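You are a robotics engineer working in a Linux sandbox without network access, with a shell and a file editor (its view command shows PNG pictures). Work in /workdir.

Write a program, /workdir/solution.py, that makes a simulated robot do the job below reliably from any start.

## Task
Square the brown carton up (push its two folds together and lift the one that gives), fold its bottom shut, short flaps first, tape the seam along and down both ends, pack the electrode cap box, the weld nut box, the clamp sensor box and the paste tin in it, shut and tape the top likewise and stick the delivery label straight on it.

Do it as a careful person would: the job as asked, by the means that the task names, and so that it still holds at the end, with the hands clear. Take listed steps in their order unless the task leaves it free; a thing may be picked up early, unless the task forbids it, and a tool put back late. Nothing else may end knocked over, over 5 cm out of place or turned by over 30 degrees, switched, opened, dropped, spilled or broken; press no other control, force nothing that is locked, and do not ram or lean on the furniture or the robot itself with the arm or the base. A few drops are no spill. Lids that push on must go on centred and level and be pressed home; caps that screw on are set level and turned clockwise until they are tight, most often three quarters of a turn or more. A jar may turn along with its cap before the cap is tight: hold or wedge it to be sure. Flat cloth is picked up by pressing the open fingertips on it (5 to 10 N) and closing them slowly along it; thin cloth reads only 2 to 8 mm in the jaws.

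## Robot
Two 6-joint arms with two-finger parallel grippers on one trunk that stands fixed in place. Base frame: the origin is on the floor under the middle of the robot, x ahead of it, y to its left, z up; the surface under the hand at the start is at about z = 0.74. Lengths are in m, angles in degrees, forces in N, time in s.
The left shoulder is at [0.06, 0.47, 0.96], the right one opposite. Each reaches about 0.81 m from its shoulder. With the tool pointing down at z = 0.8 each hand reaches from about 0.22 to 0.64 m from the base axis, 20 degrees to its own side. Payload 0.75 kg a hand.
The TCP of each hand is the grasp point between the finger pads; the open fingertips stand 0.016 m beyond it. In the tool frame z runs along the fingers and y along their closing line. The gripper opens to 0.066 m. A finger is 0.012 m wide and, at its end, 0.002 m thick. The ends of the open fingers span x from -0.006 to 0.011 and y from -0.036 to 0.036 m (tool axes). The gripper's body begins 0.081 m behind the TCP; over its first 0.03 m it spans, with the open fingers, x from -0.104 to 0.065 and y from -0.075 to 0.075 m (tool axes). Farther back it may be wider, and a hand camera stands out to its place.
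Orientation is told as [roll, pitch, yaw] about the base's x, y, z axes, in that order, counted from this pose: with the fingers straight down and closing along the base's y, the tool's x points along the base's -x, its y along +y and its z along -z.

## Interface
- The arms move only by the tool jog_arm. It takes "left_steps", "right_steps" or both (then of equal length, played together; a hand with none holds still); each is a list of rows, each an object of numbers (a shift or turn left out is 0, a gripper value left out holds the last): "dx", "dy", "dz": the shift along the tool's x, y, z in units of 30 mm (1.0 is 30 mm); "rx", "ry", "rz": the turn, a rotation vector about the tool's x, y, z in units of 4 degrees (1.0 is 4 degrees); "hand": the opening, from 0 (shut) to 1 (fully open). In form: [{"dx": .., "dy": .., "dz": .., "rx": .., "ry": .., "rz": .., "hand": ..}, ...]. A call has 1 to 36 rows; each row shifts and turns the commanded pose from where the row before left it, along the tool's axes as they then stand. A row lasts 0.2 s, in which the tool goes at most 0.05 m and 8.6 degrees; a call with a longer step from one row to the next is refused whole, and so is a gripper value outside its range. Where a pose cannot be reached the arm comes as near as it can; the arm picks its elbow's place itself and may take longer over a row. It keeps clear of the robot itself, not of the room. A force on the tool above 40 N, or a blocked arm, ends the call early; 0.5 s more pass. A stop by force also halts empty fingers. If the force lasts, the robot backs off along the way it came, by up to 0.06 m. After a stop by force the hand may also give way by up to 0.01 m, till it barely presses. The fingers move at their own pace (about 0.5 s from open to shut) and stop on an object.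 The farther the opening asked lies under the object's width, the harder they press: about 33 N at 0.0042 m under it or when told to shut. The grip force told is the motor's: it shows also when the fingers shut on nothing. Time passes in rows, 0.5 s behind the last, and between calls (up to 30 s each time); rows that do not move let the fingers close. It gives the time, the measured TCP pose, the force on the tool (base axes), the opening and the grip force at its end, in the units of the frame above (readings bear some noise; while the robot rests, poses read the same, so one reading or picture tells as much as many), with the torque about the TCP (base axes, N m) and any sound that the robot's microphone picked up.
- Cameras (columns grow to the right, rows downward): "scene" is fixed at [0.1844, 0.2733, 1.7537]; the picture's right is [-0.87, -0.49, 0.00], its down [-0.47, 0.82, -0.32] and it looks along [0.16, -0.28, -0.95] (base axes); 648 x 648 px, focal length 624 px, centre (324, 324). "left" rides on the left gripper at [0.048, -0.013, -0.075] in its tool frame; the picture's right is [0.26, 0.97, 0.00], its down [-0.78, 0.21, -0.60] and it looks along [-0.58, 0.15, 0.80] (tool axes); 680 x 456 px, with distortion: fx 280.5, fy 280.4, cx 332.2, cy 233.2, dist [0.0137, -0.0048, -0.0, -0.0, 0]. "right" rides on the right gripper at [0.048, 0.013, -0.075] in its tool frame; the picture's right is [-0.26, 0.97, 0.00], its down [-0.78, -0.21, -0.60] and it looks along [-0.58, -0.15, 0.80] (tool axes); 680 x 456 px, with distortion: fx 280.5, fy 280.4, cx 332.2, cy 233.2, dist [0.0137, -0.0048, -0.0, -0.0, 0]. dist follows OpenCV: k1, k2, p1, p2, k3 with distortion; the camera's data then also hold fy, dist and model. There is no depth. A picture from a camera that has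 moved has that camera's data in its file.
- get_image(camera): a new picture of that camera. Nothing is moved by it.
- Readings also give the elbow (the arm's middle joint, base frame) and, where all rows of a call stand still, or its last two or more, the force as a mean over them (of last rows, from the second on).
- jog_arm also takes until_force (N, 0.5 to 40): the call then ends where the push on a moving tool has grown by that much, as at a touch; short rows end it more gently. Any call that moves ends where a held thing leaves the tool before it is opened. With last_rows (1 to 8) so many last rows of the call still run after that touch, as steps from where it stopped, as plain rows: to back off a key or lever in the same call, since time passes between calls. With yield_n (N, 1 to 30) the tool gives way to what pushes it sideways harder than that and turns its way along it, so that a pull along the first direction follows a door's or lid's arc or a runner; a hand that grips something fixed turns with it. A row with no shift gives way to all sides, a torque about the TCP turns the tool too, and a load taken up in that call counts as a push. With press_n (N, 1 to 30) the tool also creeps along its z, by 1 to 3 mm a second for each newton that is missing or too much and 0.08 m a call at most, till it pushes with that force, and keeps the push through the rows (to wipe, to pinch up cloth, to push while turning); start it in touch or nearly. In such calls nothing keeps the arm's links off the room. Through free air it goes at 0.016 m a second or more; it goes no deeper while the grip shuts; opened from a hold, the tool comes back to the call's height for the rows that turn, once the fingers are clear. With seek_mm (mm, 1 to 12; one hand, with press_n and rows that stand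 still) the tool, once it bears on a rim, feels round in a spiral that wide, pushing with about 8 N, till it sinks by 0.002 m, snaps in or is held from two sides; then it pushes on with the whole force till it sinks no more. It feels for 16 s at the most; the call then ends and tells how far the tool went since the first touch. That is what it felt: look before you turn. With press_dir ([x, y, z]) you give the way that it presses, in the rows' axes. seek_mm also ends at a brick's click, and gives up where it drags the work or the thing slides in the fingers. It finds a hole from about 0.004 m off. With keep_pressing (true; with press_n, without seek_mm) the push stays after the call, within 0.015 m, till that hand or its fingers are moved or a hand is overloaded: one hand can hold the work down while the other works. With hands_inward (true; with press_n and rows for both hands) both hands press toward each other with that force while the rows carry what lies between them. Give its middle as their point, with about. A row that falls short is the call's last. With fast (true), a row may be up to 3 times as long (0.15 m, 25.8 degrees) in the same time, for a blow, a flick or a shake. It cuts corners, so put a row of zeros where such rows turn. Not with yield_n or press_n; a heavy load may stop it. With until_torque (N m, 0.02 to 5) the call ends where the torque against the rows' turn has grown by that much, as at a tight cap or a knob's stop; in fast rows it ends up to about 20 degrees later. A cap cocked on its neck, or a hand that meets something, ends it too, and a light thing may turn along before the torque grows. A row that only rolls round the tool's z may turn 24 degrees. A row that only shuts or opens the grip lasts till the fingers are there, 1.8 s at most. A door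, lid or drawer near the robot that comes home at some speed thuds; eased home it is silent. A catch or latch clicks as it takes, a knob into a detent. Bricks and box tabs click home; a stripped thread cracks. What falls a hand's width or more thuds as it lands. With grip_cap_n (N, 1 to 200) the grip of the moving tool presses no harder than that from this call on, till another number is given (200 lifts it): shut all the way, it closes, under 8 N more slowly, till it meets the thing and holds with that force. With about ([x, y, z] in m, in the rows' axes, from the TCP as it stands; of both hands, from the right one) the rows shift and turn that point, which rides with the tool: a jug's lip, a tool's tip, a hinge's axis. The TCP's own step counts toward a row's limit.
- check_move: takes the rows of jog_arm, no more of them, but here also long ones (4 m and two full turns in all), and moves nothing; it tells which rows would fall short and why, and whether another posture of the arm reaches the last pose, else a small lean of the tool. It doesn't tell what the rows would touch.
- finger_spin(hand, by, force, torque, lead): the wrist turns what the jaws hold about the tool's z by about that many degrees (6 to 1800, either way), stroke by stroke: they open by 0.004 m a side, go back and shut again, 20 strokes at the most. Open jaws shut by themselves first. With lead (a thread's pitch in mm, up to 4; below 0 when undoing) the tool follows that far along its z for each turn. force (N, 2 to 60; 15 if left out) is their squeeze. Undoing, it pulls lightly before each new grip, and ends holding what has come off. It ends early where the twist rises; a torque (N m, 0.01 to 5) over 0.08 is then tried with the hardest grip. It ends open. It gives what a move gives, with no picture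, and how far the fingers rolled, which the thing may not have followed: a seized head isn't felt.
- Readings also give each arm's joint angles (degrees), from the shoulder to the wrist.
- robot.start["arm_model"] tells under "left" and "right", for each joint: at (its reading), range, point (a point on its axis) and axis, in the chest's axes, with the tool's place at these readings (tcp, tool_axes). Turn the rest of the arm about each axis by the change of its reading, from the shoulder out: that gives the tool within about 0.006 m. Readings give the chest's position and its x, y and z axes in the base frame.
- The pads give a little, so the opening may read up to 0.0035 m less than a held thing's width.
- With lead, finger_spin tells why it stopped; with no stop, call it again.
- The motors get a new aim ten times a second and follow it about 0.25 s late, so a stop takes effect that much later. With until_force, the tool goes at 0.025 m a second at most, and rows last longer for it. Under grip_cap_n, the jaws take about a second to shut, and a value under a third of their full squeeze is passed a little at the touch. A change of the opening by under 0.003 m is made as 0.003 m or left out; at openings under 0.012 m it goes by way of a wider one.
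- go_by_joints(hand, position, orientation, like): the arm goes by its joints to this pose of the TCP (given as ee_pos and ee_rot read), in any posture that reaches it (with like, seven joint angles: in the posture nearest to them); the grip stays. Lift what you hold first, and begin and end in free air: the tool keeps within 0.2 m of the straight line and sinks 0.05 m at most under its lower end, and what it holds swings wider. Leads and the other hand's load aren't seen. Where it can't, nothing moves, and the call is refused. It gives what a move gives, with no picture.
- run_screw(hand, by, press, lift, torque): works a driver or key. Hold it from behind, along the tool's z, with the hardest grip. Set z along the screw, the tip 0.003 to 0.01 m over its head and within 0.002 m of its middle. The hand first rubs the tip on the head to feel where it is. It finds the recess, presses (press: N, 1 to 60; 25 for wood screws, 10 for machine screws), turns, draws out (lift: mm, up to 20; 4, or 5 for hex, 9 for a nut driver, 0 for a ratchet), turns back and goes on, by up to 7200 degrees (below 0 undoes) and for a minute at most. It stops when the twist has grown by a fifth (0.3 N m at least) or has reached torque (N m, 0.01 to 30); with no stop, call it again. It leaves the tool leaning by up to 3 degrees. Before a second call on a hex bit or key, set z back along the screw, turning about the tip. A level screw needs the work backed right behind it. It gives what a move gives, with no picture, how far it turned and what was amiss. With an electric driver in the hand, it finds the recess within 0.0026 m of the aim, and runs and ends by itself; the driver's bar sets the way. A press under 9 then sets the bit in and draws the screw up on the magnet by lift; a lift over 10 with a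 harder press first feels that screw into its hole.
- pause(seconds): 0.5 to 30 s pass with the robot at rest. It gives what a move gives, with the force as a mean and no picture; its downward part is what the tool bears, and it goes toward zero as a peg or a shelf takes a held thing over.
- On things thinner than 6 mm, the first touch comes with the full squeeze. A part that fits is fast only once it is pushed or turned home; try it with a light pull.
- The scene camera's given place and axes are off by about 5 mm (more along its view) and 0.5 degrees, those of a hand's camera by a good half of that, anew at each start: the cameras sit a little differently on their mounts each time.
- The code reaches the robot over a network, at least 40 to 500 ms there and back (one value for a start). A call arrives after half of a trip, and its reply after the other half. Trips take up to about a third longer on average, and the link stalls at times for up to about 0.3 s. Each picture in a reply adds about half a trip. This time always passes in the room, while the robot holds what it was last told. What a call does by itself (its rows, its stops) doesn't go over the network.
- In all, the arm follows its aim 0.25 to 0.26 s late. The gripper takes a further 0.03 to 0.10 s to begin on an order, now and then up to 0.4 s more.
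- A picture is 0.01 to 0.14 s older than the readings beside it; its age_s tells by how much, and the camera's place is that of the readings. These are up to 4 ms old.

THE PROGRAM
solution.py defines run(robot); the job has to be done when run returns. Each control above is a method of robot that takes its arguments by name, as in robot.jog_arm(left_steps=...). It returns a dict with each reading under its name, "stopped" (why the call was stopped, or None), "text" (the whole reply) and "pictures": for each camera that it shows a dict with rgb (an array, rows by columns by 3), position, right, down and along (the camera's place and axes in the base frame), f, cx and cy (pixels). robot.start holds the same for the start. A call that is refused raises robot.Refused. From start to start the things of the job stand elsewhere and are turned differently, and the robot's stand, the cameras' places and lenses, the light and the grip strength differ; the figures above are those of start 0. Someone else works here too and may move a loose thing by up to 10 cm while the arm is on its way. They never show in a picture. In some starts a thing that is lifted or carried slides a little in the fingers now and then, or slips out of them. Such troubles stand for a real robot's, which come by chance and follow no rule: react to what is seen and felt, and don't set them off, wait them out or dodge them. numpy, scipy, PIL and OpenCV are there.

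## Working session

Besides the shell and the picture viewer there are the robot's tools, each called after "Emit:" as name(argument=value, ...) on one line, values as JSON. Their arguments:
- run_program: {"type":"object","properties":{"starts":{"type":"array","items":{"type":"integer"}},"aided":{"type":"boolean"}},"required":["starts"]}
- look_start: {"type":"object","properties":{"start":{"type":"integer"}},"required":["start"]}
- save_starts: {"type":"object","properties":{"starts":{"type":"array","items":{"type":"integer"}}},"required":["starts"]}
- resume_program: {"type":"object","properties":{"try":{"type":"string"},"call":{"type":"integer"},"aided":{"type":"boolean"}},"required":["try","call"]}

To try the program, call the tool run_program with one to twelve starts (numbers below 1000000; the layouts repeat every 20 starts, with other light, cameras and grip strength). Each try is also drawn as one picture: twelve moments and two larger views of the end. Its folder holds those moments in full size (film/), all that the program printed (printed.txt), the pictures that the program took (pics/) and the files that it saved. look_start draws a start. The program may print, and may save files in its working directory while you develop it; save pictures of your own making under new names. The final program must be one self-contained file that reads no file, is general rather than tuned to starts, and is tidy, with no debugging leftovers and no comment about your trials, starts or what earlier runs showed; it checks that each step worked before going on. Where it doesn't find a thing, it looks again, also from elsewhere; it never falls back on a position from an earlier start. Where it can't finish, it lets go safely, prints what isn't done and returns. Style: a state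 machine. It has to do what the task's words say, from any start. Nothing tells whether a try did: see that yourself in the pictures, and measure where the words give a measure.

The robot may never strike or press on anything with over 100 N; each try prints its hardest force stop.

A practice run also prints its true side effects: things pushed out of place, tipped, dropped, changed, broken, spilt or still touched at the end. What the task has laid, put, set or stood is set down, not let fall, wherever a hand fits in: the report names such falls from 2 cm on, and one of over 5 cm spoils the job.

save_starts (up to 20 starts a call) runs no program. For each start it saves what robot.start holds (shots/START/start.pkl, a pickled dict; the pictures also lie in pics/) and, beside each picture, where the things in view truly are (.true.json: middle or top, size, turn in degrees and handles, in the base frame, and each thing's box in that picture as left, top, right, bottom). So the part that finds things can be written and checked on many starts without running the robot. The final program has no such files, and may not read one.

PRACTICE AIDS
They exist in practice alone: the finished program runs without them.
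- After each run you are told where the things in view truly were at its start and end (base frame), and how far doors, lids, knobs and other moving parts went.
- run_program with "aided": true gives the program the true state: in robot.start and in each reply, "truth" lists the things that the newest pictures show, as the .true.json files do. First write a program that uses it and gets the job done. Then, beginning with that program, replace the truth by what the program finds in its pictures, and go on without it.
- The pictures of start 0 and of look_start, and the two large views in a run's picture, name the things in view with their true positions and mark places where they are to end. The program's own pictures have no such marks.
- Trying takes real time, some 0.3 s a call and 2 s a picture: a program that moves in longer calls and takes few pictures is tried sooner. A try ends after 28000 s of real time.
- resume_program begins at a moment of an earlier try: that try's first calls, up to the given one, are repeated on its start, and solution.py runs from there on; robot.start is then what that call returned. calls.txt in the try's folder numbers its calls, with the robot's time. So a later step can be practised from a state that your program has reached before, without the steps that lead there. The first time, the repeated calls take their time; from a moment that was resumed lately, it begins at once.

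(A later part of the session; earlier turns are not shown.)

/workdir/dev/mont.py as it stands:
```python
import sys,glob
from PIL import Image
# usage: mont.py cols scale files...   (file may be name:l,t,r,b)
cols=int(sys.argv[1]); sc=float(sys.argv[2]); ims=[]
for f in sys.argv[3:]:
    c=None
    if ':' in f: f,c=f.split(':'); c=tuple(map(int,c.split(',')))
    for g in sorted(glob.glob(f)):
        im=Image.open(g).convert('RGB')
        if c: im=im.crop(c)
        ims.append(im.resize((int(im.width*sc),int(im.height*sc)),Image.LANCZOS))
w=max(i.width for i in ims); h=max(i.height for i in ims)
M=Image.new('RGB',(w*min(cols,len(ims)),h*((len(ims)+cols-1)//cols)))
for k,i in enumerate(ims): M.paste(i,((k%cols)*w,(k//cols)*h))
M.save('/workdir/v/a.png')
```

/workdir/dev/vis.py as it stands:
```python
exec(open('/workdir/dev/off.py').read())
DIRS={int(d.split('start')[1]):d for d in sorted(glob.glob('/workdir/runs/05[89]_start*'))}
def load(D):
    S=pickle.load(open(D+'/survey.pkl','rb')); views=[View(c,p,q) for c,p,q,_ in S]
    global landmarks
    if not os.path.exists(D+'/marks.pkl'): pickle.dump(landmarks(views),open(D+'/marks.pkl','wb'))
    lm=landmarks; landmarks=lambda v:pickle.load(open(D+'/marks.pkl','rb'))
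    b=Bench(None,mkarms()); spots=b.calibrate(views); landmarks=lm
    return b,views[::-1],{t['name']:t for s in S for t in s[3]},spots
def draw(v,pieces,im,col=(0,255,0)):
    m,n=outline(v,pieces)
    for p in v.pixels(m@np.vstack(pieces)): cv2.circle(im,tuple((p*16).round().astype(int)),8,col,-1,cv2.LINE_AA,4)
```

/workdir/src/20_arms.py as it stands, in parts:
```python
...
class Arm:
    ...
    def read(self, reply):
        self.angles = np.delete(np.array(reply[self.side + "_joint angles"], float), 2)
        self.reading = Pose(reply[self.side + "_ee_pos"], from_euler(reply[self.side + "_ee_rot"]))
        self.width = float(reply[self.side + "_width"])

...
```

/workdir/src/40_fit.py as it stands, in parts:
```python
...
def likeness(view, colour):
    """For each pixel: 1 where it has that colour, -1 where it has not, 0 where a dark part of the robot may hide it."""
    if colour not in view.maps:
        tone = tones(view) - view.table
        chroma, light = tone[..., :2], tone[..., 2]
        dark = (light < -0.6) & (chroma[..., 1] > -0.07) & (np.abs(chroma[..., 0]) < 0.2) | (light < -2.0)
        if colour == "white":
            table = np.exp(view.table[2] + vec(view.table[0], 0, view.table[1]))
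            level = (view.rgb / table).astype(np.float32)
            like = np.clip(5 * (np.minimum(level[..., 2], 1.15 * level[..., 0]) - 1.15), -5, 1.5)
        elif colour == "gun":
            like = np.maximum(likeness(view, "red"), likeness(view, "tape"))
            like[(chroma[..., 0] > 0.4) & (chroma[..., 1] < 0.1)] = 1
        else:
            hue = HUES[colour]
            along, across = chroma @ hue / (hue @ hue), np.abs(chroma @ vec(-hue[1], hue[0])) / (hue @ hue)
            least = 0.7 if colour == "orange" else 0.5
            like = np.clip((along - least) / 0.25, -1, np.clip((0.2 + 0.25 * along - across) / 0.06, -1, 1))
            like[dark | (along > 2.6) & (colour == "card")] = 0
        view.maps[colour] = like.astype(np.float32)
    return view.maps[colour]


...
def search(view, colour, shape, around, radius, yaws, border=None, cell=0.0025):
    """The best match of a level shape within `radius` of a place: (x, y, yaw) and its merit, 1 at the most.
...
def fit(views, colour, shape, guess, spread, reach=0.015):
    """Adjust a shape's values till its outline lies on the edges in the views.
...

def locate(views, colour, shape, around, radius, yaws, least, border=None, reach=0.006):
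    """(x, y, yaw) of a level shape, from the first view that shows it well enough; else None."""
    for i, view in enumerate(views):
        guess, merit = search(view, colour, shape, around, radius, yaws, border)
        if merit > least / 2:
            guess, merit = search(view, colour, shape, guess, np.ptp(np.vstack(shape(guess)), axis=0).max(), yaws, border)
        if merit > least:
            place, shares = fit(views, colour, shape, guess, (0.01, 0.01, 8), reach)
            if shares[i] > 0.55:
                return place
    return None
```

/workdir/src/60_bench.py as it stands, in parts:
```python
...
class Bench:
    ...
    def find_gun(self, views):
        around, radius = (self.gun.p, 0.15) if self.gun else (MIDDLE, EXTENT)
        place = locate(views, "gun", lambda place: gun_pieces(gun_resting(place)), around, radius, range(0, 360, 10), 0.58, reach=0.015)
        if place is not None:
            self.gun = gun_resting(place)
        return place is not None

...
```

View /workdir/v/a.png

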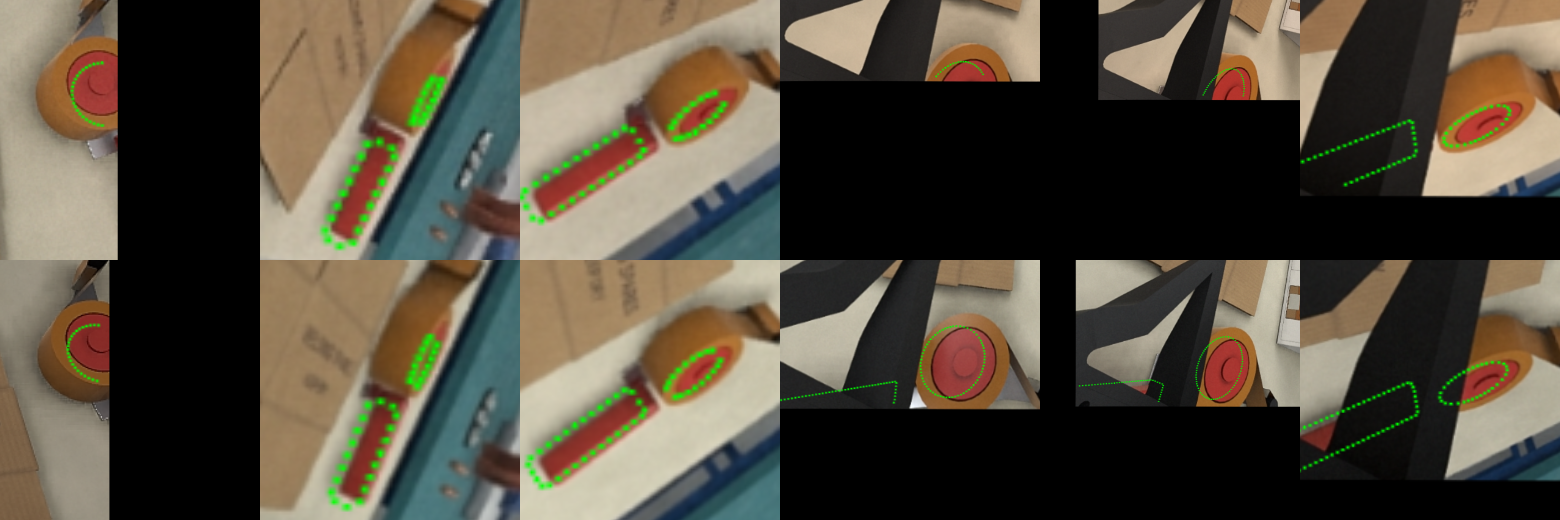

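```bash
cd /workdir; python3 - <<'E'
s=open('src/40_fit.py').read()
i=s.index('def locate(')
s=s[:i]+'''def locate(views, colour, shape, around, radius, yaws, least, border=None, reach=0.006):
    """(x, y, yaw) of a level shape, at the place that the views bear out best; None if they do not show it."""
    best = (0.6, None)
    for view in views:
        guess, merit = search(view, colour, shape, around, radius, yaws, border)
        if merit > least / 2:
            guess, merit = search(view, colour, shape, guess, np.ptp(np.vstack(shape(guess)), axis=0).max() / 2, yaws, border)
        if merit > least:
            place, shares = fit(views, colour, shape, guess, (0.01, 0.01, 8), reach)
            best = max(best, (shares[shares > 0.55].sum(), place), key=lambda found: found[0])
        if best[0] > 0.75 * min(len(views), 4):
            break
    return best[1]
'''
s=s.replace('''        elif colour == "gun":
            like = np.maximum(likeness(view, "red"), likeness(view, "tape"))
            like[(chroma[..., 0] > 0.4) & (chroma[..., 1] < 0.1)] = 1
''','')
open('src/40_fit.py','w').write(s)
s=open('src/60_bench.py').read()
s=s.replace('locate(views, "gun",','locate(views, "red",').replace('range(0, 360, 10), 0.58, reach=0.015','range(0, 360, 8), 0.5, reach=0.012')
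open('src/60_bench.py','w').write(s)
E
(python3 dev/det4.py 0 1 2 3 4 5 6 > /tmp/a.txt 2>&1 &  python3 dev/det4.py 7 8 9 10 11 12 17 > /tmp/b.txt 2>&1; wait); cat /tmp/a.txt /tmp/b.txt
```

```text
0 n196 C 6,2,-0.8 G 9,0,-0.1 L 8,-1,0.5 el 5,1,0.7 we 6,0,0.7 cl 6,1,-0.3 pa 8,1,0.0 leaf [[-100, -197], [-92, 249]] 2s
1 n206 C -7,1,-0.0 G 4,2,1.5 L -7,3,0.6 el -8,1,0.3 we -6,1,0.6 cl -8,2,0.8 pa -9,2,0.0 leaf [[-101, -180], [-101, 260]] 3s
2 n153 C 3,3,-0.3 G 9,0,0.4 L 4,2,-0.1 el 2,2,-0.2 we 3,2,0.2 cl 3,2,-0.2 pa 3,3,0.0 leaf [[-104, -194], [-97, 238]] 2s
3 n123 C 9,3,-0.2 G 18,-11,5.8 L 10,3,0.1 el 8,2,0.3 we 8,2,0.4 cl 8,2,-0.3 pa 7,3,0.0 leaf 2 3s
4 n134 C 10,-1,-0.2 G 17,-11,4.2 L 12,1,-0.2 el 10,1,-0.1 we 9,1,-0.4 cl 10,1,-0.5 pa 12,-1,0.0 leaf [[-93, -183], [-93, 265]] 3s
5 n264 C -2,-2,-0.4 G 1,-1,1.6 L 2,-4,-0.4 el 1,-2,-0.2 we 2,-2,-0.2 cl 2,-3,-0.8 pa 2,-3,0.0 leaf [[-101, -171], [-101, 279]] 2s
6 n188 C 1,2,-0.2 G 6,-2,1.0 L 2,2,0.3 el 0,1,0.3 we 0,1,-0.4 cl 0,2,-0.0 pa 1,1,0.0 leaf [[-97, -193], [-105, 243]] 2s
7 n177 C -6,1,-0.0 G 0,-1,0.9 L -4,1,-0.2 el -5,1,-0.0 we -6,2,-0.3 cl -5,0,0.8 pa -7,3,0.0 leaf [[-104, -196], [-104, 256]] 3s
8 n128 C 6,-1,-0.5 G 10,-4,0.8 L 7,0,-0.2 el 6,0,-0.1 we 5,0,-0.1 cl 6,0,0.2 pa 6,0,0.0 leaf 2 3s
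9 n139 C -5,0,0.1 G 3,1,1.2 L -4,1,0.2 el -4,1,-1.0 we -4,0,-0.3 cl -4,1,0.6 pa -4,0,0.0 leaf [[-107, -180], [-99, 260]] 3s
10 n164 C -2,2,-0.8 G 2,0,0.7 L 0,0,-0.2 el -2,2,-0.0 we -2,1,-0.3 cl -1,1,0.2 pa -1,1,0.0 leaf [[-108, -206], [-100, 224]] 2s
11 n166 C 0,0,-0.7 G 6,-4,1.8 L 1,2,-0.4 el 1,2,0.2 we 1,3,0.4 cl 1,1,0.1 pa 2,3,0.0 leaf [[-102, -168], [-94, 278]] 3s
12 n189 C -3,0,0.4 G 3,2,1.6 L 0,3,0.6 el -2,3,-0.1 we -3,7,-0.2 cl -5,4,1.5 pa -6,6,0.0 leaf [[-100, -160], [-108, 289]] 2s
17 n210 C 3,0,0.2 G 7,4,-0.2 L 6,1,0.5 el 4,0,1.0 we 4,-1,0.0 cl 4,1,0.3 pa 5,0,0.0 leaf [[-99, -206], [-99, 226]] 2s
```

```bash
cd /workdir/dev; grep -l "135" e*.py; for i in 8 9; do echo "## e$i"; cat e$i.py; done; cd ../runs; for r in 019 020 021 022 023 025 026 027 028 029; do echo "# $r $(wc -l < $(ls -d ${r}_*|head -1)/printed.txt) $(head -c 150 $(ls -d ${r}_*|head -1)/printed.txt | head -1)"; done; ls 059_start1; head -5 059_start1/calls.txt
```

```text
e21.py
e8.py
## e8
def run(robot):
    d=D3(robot,7,12)
    d.pic('scene'); d.st('start')
    d.go(left=(d.cmd['left'][0]+V(0,-0.06,0),None),right=(d.cmd['right'][0]+V(0,-0.058,0),None),v=0.008); d.st('shift')
    T=d.truth; x=0.328; yB=T['brown carton']['centre'][1]-0.12
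    p,R=d.cmd['right']; C=np.array(T['back wall']['pivot']); C[0]=p[0]; off=R.T@(C+V(0,-0.002,0.002)-p); print(off,C,yB)
    def R_(a,lean,dz):
        c=V(x,yB-0.17*np.cos(np.radians(a)),0.7435+0.17*np.sin(np.radians(a)))
        return pt(c+V(0,-0.002,0.002-dz/1000),rpy(-lean,0,0),off)
    d.go(right=R_(93,30,0),w=5); d.st('lean')
    d.go(right=R_(96,30,4),n=2); d.st('press')
    d.go(left=(d.cmd['left'][0]+V(0,0.03,0.003),None),v=0.01); d.st('left off')
    d.go(left=[(d.cmd['left'][0]+V(0,0.01,0.05),None),(V(0.3,0.1,0.9),rpy(-30,0,0))],v=0.02); d.st('left away')
    for a in (105,115,125,135,145):
        d.go(right=R_(a,30,4),v=0.008); d.st(a)
    d.pics('a','sl')
    for a in (135,120,105,90):
        d.go(right=R_(a,30,0),v=0.008); d.st(a)
    d.go(right=(d.cmd['right'][0]+V(0,-0.03,0.03),None),v=0.008); d.st('free')
    d.go(right=(d.cmd['right'][0]+V(0,-0.1,0.03),None)); d.pics('b','sl'); d.st('free')
## e9
def run(robot):
    d=D3(robot,7,22)
    d.pic('scene'); c=boxc(d); print(c); h=0.122
    def both(c,gap,tilt,roll=0):
        Q=rot(Y,roll); return dict(left=tip(c+Y*(h+gap/1000),Q@side(-1,tilt)),right=tip(c-Y*(h+gap/1000),Q@side(1,tilt)))
    goq(d,hand={'left':0.8,'right':0.8},**both(c+Z*0.08,50,55))
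    d.go(**both(c,15,60),v=0.02); d.st('near')
    d.go(**both(c,-8,60),v=0.005); d.st('squeeze')
    c1=V(0.35,-0.17,0.93)
    d.go(**both(c+Z*0.05,-8,70),v=0.015); d.st('lift')
    d.go(**both(c1,-8,90),v=0.015,w=5); d.st('up')
    for a in (45,90): d.go(**both(c1,-8,90,a),w=6); d.st(a)
    c1[2]=0.874
    d.go(**both(c1,-8,90,90),v=0.008); d.st('down')
    d.go(**both(c1+Z*0.003,30,90,90),v=0.008); d.pics('a','s'); d.st('free'); flaps(d)
    c=boxc(d)
    def fl(a,r=0.06,tilt=None):
        t=np.radians(a); o={}
        for n,s in SG.items():
            p=c+V(0,-s*0.118,0.047)+r*V(0,s*np.sin(t),np.cos(t))+0.003*V(0,-s*np.cos(t),np.sin(t))
            o[n]=tip(p,side(s,max(25,70-a*0.5)))
        return o
    d.go(**{k:(p-SG[k]*Y*0.03,R) for k,(p,R) in fl(0).items()},hand={'left':0.8,'right':0.8}); d.st('before')
    for a in (0,15,30,45,60,75,90):
        d.go(**fl(a),v=0.008); flaps(d)
    d.pics('b','srl')
    for a in (75,60,45,30,15):
        d.go(**fl(a),v=0.008); flaps(d)
    d.pics('c','s')
# 019 16 a t26 R[346,-342,886] F[-3,-3,10] CNone None None  Lw:2
# 020 16 start t27 L[334,-24,752] F[7,-6,-4] R[328,-286,918] F[-5,-8,2] C[0.341,-0.157,0.742] -92.0 0  Lw:89
# 021 18 start t27 L[334,-24,752] F[7,-6,-4] R[328,-286,918] F[-5,-8,2] C[0.341,-0.157,0.742] -92.0 0  Lw:89
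# 022 19 start t27 L[334,-24,752] F[7,-6,-4] R[328,-286,918] F[-5,-8,2] C[0.341,-0.157,0.742] -92.0 0  Lw:89
# 023 23 [ 0.352 -0.202  0.829]
# 025 6 left dt 1.0 [ 0.   0.2  0.3 -0.1 -0.2  0. ] [-0.   0.3  0.2 -0.1 -0.2 -0.1]
# 026 27   NOTE stops so far: 1, the hardest at 40 N
# 027 16 1 t73 L e[9,7,-5] r[1,0,1] F[0,4,-7] R e[6,-8,0] r[0,0,-2] F[3,-8,-12] box[356,-203,831] -90.0 1 Lw:89
# 028 32 over t66 L e[2,1,1] r[0,0,1] F[-8,9,1] R e[-1,0,0] r[0,0,0] F[3,-1,3] box[352,-202,829] -91.0 0 Lw:88
# 029 32 --- 65 0 0
calls.txt
film
film.png
marks.pkl
pics
printed.txt
solution.py
survey.pkl
1 0.8 s go_by_joints
2 1.6 s go_by_joints
3 6.4 s jog_arm
4 9.2 s jog_arm
5 9.3 s get_image
```

```bash
cd /workdir/runs; cat 022_start7/printed.txt; echo; cat 012_start7/printed.txt | tail -22; sed -n '/^def run/,$p' 012_start7/solution.py; echo; tail -12 038_start7/printed.txt; tail -8 041_start7/printed.txt; cat 057_start7/printed.txt | cut -c1-200
```

```text
start t27 L[334,-24,752] F[7,-6,-4] R[328,-286,918] F[-5,-8,2] C[0.341,-0.157,0.742] -92.0 0  Lw:89
shift t30 L[329,-82,756] F[-8,13,5] R[328,-339,916] F[8,4,4] C[0.338,-0.215,0.744] -91.0 1  Lw:92
[0.     0.005  0.0013] [ 0.325 -0.332  0.913] -0.33499999999999996
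lean t32 L[329,-83,756] F[-6,12,4] R[327,-337,920] F[-8,-9,0] C[0.338,-0.216,0.744] -91.0 1  Lw:93
press t33 L[335,-80,756] F[-4,13,4] R[330,-332,919] F[-10,-11,11] C[0.342,-0.216,0.744] -92.0 1  Lw:94
left off t35 L[321,-59,752] F[7,-11,-7] R[330,-326,919] F[-6,-5,9] C[0.342,-0.216,0.742] -92.0 0  Lw:95
left away t38 L[301,98,896] F[7,-8,-4] R[330,-326,919] F[-3,-4,6] C[0.342,-0.216,0.742] -92.0 0  Lw:95
105 t40 L[300,99,896] F[7,-9,-5] R[331,-298,914] F[-4,-6,6] C[0.342,-0.216,0.742] -92.0 0  Lw:105
115 t41 L[300,99,896] F[6,-8,-4] R[330,-271,901] F[-5,-7,3] C[0.342,-0.216,0.742] -91.0 0  Lw:115
125 t43 L[300,99,896] F[5,-6,-6] R[330,-246,886] F[-6,-9,1] C[0.342,-0.215,0.742] -91.0 0  Lw:126
135 t45 L[300,99,896] F[5,-7,-4] R[330,-225,867] F[-8,-10,3] C[0.342,-0.215,0.742] -91.0 0  Lw:135
STOPPED stopped in row 4 (right hand): the force on the tool passed its limit at 40 N (the readings are from after the stop); the commanded pose is now the measured one
145 t46 L[300,99,896] F[0,-1,1] R[340,-212,869] F[2,2,3] C[0.352,-0.199,0.742] -91.0 0  Lw:134
135 t49 L[299,99,896] F[0,0,1] R[328,-221,863] F[8,11,-3] CNone None None  Lw:134
120 t51 L[299,99,896] F[-1,-1,1] R[326,-253,890] F[8,10,-3] CNone None None  Lw:120
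105 t53 L[299,99,896] F[0,-1,1] R[325,-294,908] F[7,10,-2] CNone None None  Lw:104
90 t55 L[299,99,896] F[0,-1,0] R[325,-338,915] F[9,8,-2] CNone None None  Lw:89
free t57 L[299,99,896] F[0,-1,0] R[326,-367,944] F[8,7,-2] CNone None None  Lw:88
free t58 L[299,99,896] F[0,0,1] R[325,-468,975] F[9,4,1] C[0.352,-0.199,0.742] -91.0 0  Lw:88

8 t13 L[336,-32,757] F[-12,27,14] R[332,-453,770] F[5,-20,-7] C[0.344,-0.16,0.742] -91.0 0  Lw:6
12 t14 L[337,-32,757] F[-4,14,11] R[330,-451,781] F[4,-14,-7] C[0.344,-0.16,0.742] -92.0 0  Lw:10
16 t16 L[338,-32,756] F[4,2,7] R[328,-449,792] F[4,-12,-7] C[0.344,-0.16,0.742] -92.0 0  Lw:14
22 t17 L[338,-32,756] F[7,-2,3] R[325,-446,808] F[-1,-9,-8] C[0.343,-0.161,0.745] -93.0 2  Lw:15
30 t18 L[336,-29,754] F[6,-3,2] R[323,-434,830] F[-3,-6,-7] C[0.342,-0.158,0.744] -93.0 1  Lw:25
45 t21 L[336,-29,754] F[8,-6,-1] R[325,-409,865] F[-2,-6,-5] C[0.342,-0.159,0.742] -93.0 0  Lw:42
60 t23 L[336,-28,754] F[8,-7,-3] R[327,-377,893] F[-3,-9,1] C[0.342,-0.159,0.742] -92.0 0  Lw:56
75 t25 L[336,-27,753] F[8,-5,-1] R[329,-334,915] F[-6,-9,6] C[0.342,-0.159,0.743] -92.0 0  Lw:72
90 t27 L[334,-24,752] F[6,-7,-5] R[328,-286,918] F[-6,-7,1] C[0.341,-0.157,0.742] -92.0 0  Lw:89
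100 t29 L[333,-23,752] F[6,-3,-3] R[328,-261,913] F[-7,-11,-2] C[0.339,-0.187,0.746] -92.0 1  Lw:109
85 t32 L[325,-27,752] F[3,-4,-4] R[327,-300,917] F[9,6,1] C[0.339,-0.183,0.742] -92.0 0  Lw:93
70 t34 L[325,-27,752] F[2,-4,-4] R[327,-343,909] F[8,4,2] C[0.339,-0.183,0.742] -92.0 0  Lw:79
55 t36 L[325,-27,752] F[3,-4,-3] R[327,-384,892] F[5,2,4] C[0.339,-0.179,0.742] -92.0 0  Lw:64
wait t47 L[325,-27,753] F[2,-3,-3] R[326,-384,891] F[1,1,2] C[0.339,-0.177,0.742] -92.0 0  Lw:63
def run(robot):
    d=D3(robot,7,11)
    d.pic('scene')
    x=0.325;yl=-0.045
    yB=yl-0.24+0.004
    def R_(a,dl):
        c=V(x,yB-0.17*np.cos(np.radians(a)),0.7435+0.17*np.sin(np.radians(a)))
        u=unit(V(x,yB+0.24,0.7435)-c)
        return tip(c+V(0,-0.005,-0.010)+u*dl/1000,rpy(10-a*0.15,0,0))
    for a,dl,l in ((8,26,-7),(12,20,-5),(16,15,-2),(22,10,1),(30,8,4),(45,6,5),(60,5,6),(75,5,6)):
        d.go(right=R_(a,dl),left=tip((x,yl+l/1000,0.741),rpy(-30-max(0,a-45)/4,0,0)),v=0.008); d.st(a)
    for a in (90,100):
        d.go(right=R_(a,5),left=tip((x,yl+0.008,0.745),rpy(-42,0,0)),v=0.008); d.st(a)
    d.pics('a')
    for a in (85,70,55):
        d.go(right=R_(a,0),v=0.008); d.st(a)
    d.take(robot.pause(seconds=10)); d.st('wait')
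    d.pics('b')

rho30 t105 L e[0,-2,4] r[0,-5,-2] F[-2,1,8] R e[2,1,3] r[0,-6,3] F[-3,0,9] box[328,-192,876] -87.0 90 Fb:8 Ft:3 Lb:99 Lw:88 Rb:101
rho45 t106 L e[1,-1,6] r[0,-5,-2] F[-3,5,10] R e[1,1,4] r[0,-6,3] F[-2,-2,10] box[326,-192,876] -87.0 90 Fb:22 Ft:4 Lb:96 Lw:88 Rb:97
rho60 t108 L e[2,0,6] r[0,-3,-1] F[-2,6,10] R e[3,1,5] r[0,-5,2] F[-7,-1,15] box[326,-192,876] -87.0 90 Fb:34 Ft:4 Lb:94 Lw:88 Rb:94
rho75 t109 L e[2,0,4] r[0,-2,-1] F[-4,8,10] R e[3,0,4] r[0,-4,1] F[-6,-1,14] box[324,-192,876] -87.0 90 Fb:44 Ft:6 Lb:94 Lw:88 Rb:94
rho90 t110 L e[0,1,1] r[0,-1,0] F[-4,8,9] R e[2,-1,1] r[0,-1,0] F[-3,-1,10] box[320,-192,876] -87.0 90 Fb:52 Ft:8 Lb:95 Lw:88 Rb:95
w0.055 0.054 0.054 t114 L e[-1,-1,1] r[0,0,0] F[1,-6,8] R e[-1,1,1] r[0,0,0] F[3,1,13] box[316,-193,876] -88.0 90 Fb:59 Lb:95 Lw:88 Rb:95
w0.045 0.043 0.044 t115 L e[-2,-1,0] r[0,0,0] F[1,-4,10] R e[-1,3,1] r[0,0,0] F[4,4,13] box[315,-193,876] -88.0 90 Fb:66 Lb:95 Lw:88 Rb:95
w0.035 0.035 0.034 t117 L e[-3,-2,1] r[0,0,-1] F[2,-6,10] R e[-2,3,1] r[0,0,1] F[2,2,13] box[315,-193,876] -88.0 90 Fb:71 Lb:95 Lw:88 Rb:95
w0.028 0.027 0.027 t119 L e[-2,-2,1] r[0,0,0] F[3,-8,10] R e[-3,3,1] r[0,0,1] F[2,2,11] box[315,-194,876] -88.0 90 Fb:76 Lb:95 Lw:88 Rb:95
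open t122 L e[-3,0,1] r[0,0,0] F[-3,2,3] R e[-2,3,1] r[0,0,0] F[0,3,1] box[315,-194,876] -88.0 90 Fb:52 Lb:95 Lw:88 Rb:95
lift t123 L e[-2,0,-2] r[0,0,0] F[0,-1,-6] R e[-2,1,0] r[0,0,0] F[-1,1,-6] box[318,-194,876] -88.0 90 Fb:46 Lb:89 Lw:88 Rb:85
out t126 L e[0,-1,-1] r[0,0,0] F[6,-11,-3] R e[-1,1,0] r[0,0,0] F[-1,2,-6] box[318,-196,876] -88.0 90 Fb:39 Lb:89 Lw:88 Rb:84
pre t142 L e[-1,0,0] r[0,0,0] F[-6,13,-4] R e[0,1,-1] r[0,0,0] F[2,0,8] box[321,-198,876] -88.0 90 Kb:75 Fb:32 Lb:89 Lw:89 Rb:89
75 t145 L e[2,2,2] r[0,0,0] F[-2,2,15] R e[0,0,-2] r[0,-1,0] F[4,-1,4] box[322,-198,876] -88.0 90 Kb:76 Fb:75 Lb:89 Lw:89 Rb:89
rel t149 L e[3,2,0] r[0,0,0] F[-1,1,12] R e[-2,2,-4] r[0,1,0] F[0,1,-6] box[323,-198,876] -88.0 90 Kb:79 Fb:78 Lb:89 Lw:89 Rb:89
shut t151 L e[4,5,3] r[0,0,0] F[0,7,26] R e[-3,2,-4] r[0,1,0] F[0,2,-6] box[324,-198,876] -88.0 90 Kb:90 Fb:90 Lb:90 Lw:89 Rb:90
0.0196
lifted t162 L e[4,5,3] r[0,0,0] F[-1,6,25] R e[-5,2,-6] r[0,1,1] F[0,0,-13] box[324,-198,876] -88.0 90 Kb:90 Fb:90 Lb:90 Lw:89 Rb:90
there t168 L e[4,5,3] r[0,0,0] F[-1,5,26] R e[-1,0,-9] r[0,1,0] F[4,8,-1] box[324,-198,876] -88.0 90 Kb:90 Fb:90 Lb:90 Lw:89 Rb:90
{'name': 'red tape gun', 'centre': [0.316, -0.403, 1.019], 'size': [0.307, 0.125, 0.058], 'yaw': -176.0, 'tilt': 79, 'foot_top_z': [0.863, 1.176], 'handles': [[0.333, -0.385, 1.111]]}
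   grip [ 0.0428 -0.0026 -0.0114] [ 0.  -1.2  0. ] roller [-0.0415 -0.1561  0.0063] w 0.0195
[ 0.3245 -0.198   0.876 ] 1.643280654492784
psi -5 [  -5. -137.   -1.] q[  46.  -37.  160. -118.   53.  -43.] t174 R e[-2,5,-4] r[-2,1,1] F[-7,-8,-6] box[324,-198,876] -88.0 90
  NOTE heard: rip, rip
psi -5 [  -7. -135.   47.] q[  46.  -45.  153. -106.   47.  -61.] t177 R e[-2,9,-7] r[-2,1,2] F[-2,-1,-12] box[324,-198,876] -88.0 90
psi -5 [  -7. -135.   47.] q[  50.  -43.  150. -103.   50.  -64.] t179 R e[0,-1,-17] r[-3,2,0] F[-3,-9,-7] box[324,-198,876] -88.0 90
psi -5 [ -4. -87.  44.] q[  65.  -28.  141. -100.   65.  -59.] t182 R e[3,-9,-17] r[-9,2,-1] F[-1,-16,-7] box[324,-198,876] -88.0 90
  NOTE heard: rip, snap
psi -5 [ -2. -31.  96.] q[ 68. -27. 134. -96.  67. -67.] t184 R e[0,0,-4] r[0,0,0] F[0,-8,-8] box[324,-198,876] -88.0 90
```

```bash
cd /workdir/runs; grep -H "grip" 04[2-9]_*/printed.txt 05[0-7]_*/printed.txt | sed 's/_start7.printed.txt//' | cut -c1-120; ls 041_start7 041_start7/pics | tr '\n' ' '; python3 ../dev/mont.py 3 0.75 '041_start7/c_*.png'
```

```text
042:grip [ 0.0428 -0.0026 -0.0114] [ 0.  -1.2 -0. ] v off 0.017356165577002234
042:grip [ 0.043  -0.0025 -0.0118] [-0.  -1.4 -0. ] v off 0.01721856687443672
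042:grip [ 0.0415  0.0011 -0.0115] [ 0.  -2.4 -0. ] v off 0.026081485813315423
043:   grip [ 0.0414 -0.0027 -0.0115] [-0.1 -2.4 -5.3] roller [ 0.0003 -0.0914  0.0675] w 0.0208
043:   grip [ 0.0423 -0.0031 -0.0116] [ 0.  -2.3  0. ] roller [-0.0028 -0.0649  0.0658] w 0.0194
043:   grip [ 0.0429 -0.0022 -0.012 ] [-0.  -2.6 -0.1] roller [-0.0008 -0.0334  0.0664] w 0.0194
043:   grip [ 0.0426 -0.0035 -0.0117] [ 0.  -2.5  0.6] roller [-0.001   0.028   0.0661] w 0.0194
043:   grip [ 0.0429 -0.0031 -0.0116] [ 0.  -2.2  0.4] roller [-0.0059  0.1389  0.0645] w 0.0194
044:   grip [ 0.0432 -0.0035 -0.0117] [ 0.  -2.2  0.1] roller [0.0008 0.0308 0.0658] w 0.0194
044:   grip [ 0.0404 -0.0026 -0.0126] [ 0.  -0.   0.4] roller [-0.0023  0.1283 -0.0234] w 0.0192
044:   grip [ 0.0414 -0.003  -0.0125] [ 0.  -0.3  0.9] roller [-0.005   0.1389 -0.0237] w 0.0192
045:   grip [ 0.0413 -0.0033 -0.0126] [ 0.  -0.3  0.5] roller [-0.0015  0.1573 -0.0235] w 0.0192
046:   grip [ 0.0413 -0.0033 -0.0126] [ 0.  -0.3  0.5] roller [-0.0037  0.1567 -0.023 ] w 0.0192
047:   grip [ 0.0432 -0.0035 -0.0117] [ 0.  -2.2  0.1] roller [0.0008 0.0308 0.0658] w 0.0194
047:   grip [ 0.0409 -0.0041 -0.0115] [ 0.  -0.1  0.3] roller [0.0062 0.1375 0.045 ] w 0.0192
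047:   grip [ 0.0422 -0.0044 -0.0124] [ 0.1  1.4 -4.2] roller [-0.0085  0.1296  0.0511] w 0.0204
048:   grip [ 0.0432 -0.0035 -0.0117] [ 0.  -2.2  0.1] roller [0.0008 0.0308 0.0658] w 0.0194
048:   grip [ 0.0397 -0.0034 -0.0114] [ 0.  -1.4  0.6] roller [-0.0044  0.1372 -0.0164] w 0.0194
048:   grip [ 0.042  -0.0041 -0.0116] [ 0.  -0.6  0.7] roller [-0.0078  0.1527 -0.0049] w 0.0195
049:   grip [ 0.042  -0.0041 -0.0116] [ 0.  -0.6  0.7] roller [-0.0098  0.1528 -0.0049] w 0.0195
050:   grip [ 0.042  -0.0041 -0.0116] [ 0.  -0.6  0.7] roller [-0.0122  0.1531 -0.0049] w 0.0195
051:   grip [ 0.0408 -0.0032 -0.0117] [ 0.  -1.9  0.2] roller [-0.0054  0.1432  0.0395] w 0.0194
051:   grip [ 0.0398 -0.0029 -0.0113] [ 0.  -2.4  1.9] roller [ 0.003   0.1371 -0.0134] w 0.0197
051:   grip [ 0.0422 -0.0028 -0.0113] [-0.   0.6  1.9] roller [-0.001   0.1624 -0.0064] w 0.0198
052:   grip [ 0.0432 -0.0035 -0.0117] [ 0.  -2.2  0.1] roller [0.0008 0.0308 0.0658] w 0.0194
052:   grip [ 0.0441 -0.0018 -0.0114] [ 0.  -1.5  1.1] roller [-0.0034  0.1024  0.068 ] w 0.0194
053:   grip [ 0.0392 -0.0024 -0.0113] [ 0.  -2.4  1.3] roller [ 0.0007  0.1357 -0.0121] w 0.0197
054:   grip [ 0.0392 -0.0024 -0.0113] [ 0.  -2.4  1.3] roller [ 0.0007  0.1357 -0.0121] w 0.0197
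055:   grip [ 0.0392 -0.0024 -0.0113] [ 0.  -2.4  1.3] roller [ 0.0007  0.1357 -0.0121] w 0.0197
056:   grip [ 0.0428 -0.0026 -0.0114] [ 0.  -1.2  0. ] roller [-0.0415 -0.1561  0.0063] w 0.0195
057:   grip [ 0.0428 -0.0026 -0.0114] [ 0.  -1.2  0. ] roller [-0.0415 -0.1561  0.0063] w 0.0195
041_start7: a_l.pkl a_l.png a_s.pkl a_s.png b_l.pkl b_l.png b_r.pkl b_r.png b_s.pkl b_s.png c_l.pkl c_l.png c_r.pkl c_r.png c_s.pkl c_s.png calls.txt film film.png pics printed.txt solution.py state.pkl wl.pkl  041_start7/pics: 106_scene.json 106_scene.png 117_scene.json 117_scene.png 118_left.json 118_left.png 122_scene.json 122_scene.png 123_right.json 123_right.png 124_left.json 124_left.png 130_scene.json 130_scene.png 132_scene.json 132_scene.png 133_right.json 133_right.png 134_left.json 134_left.png 
```

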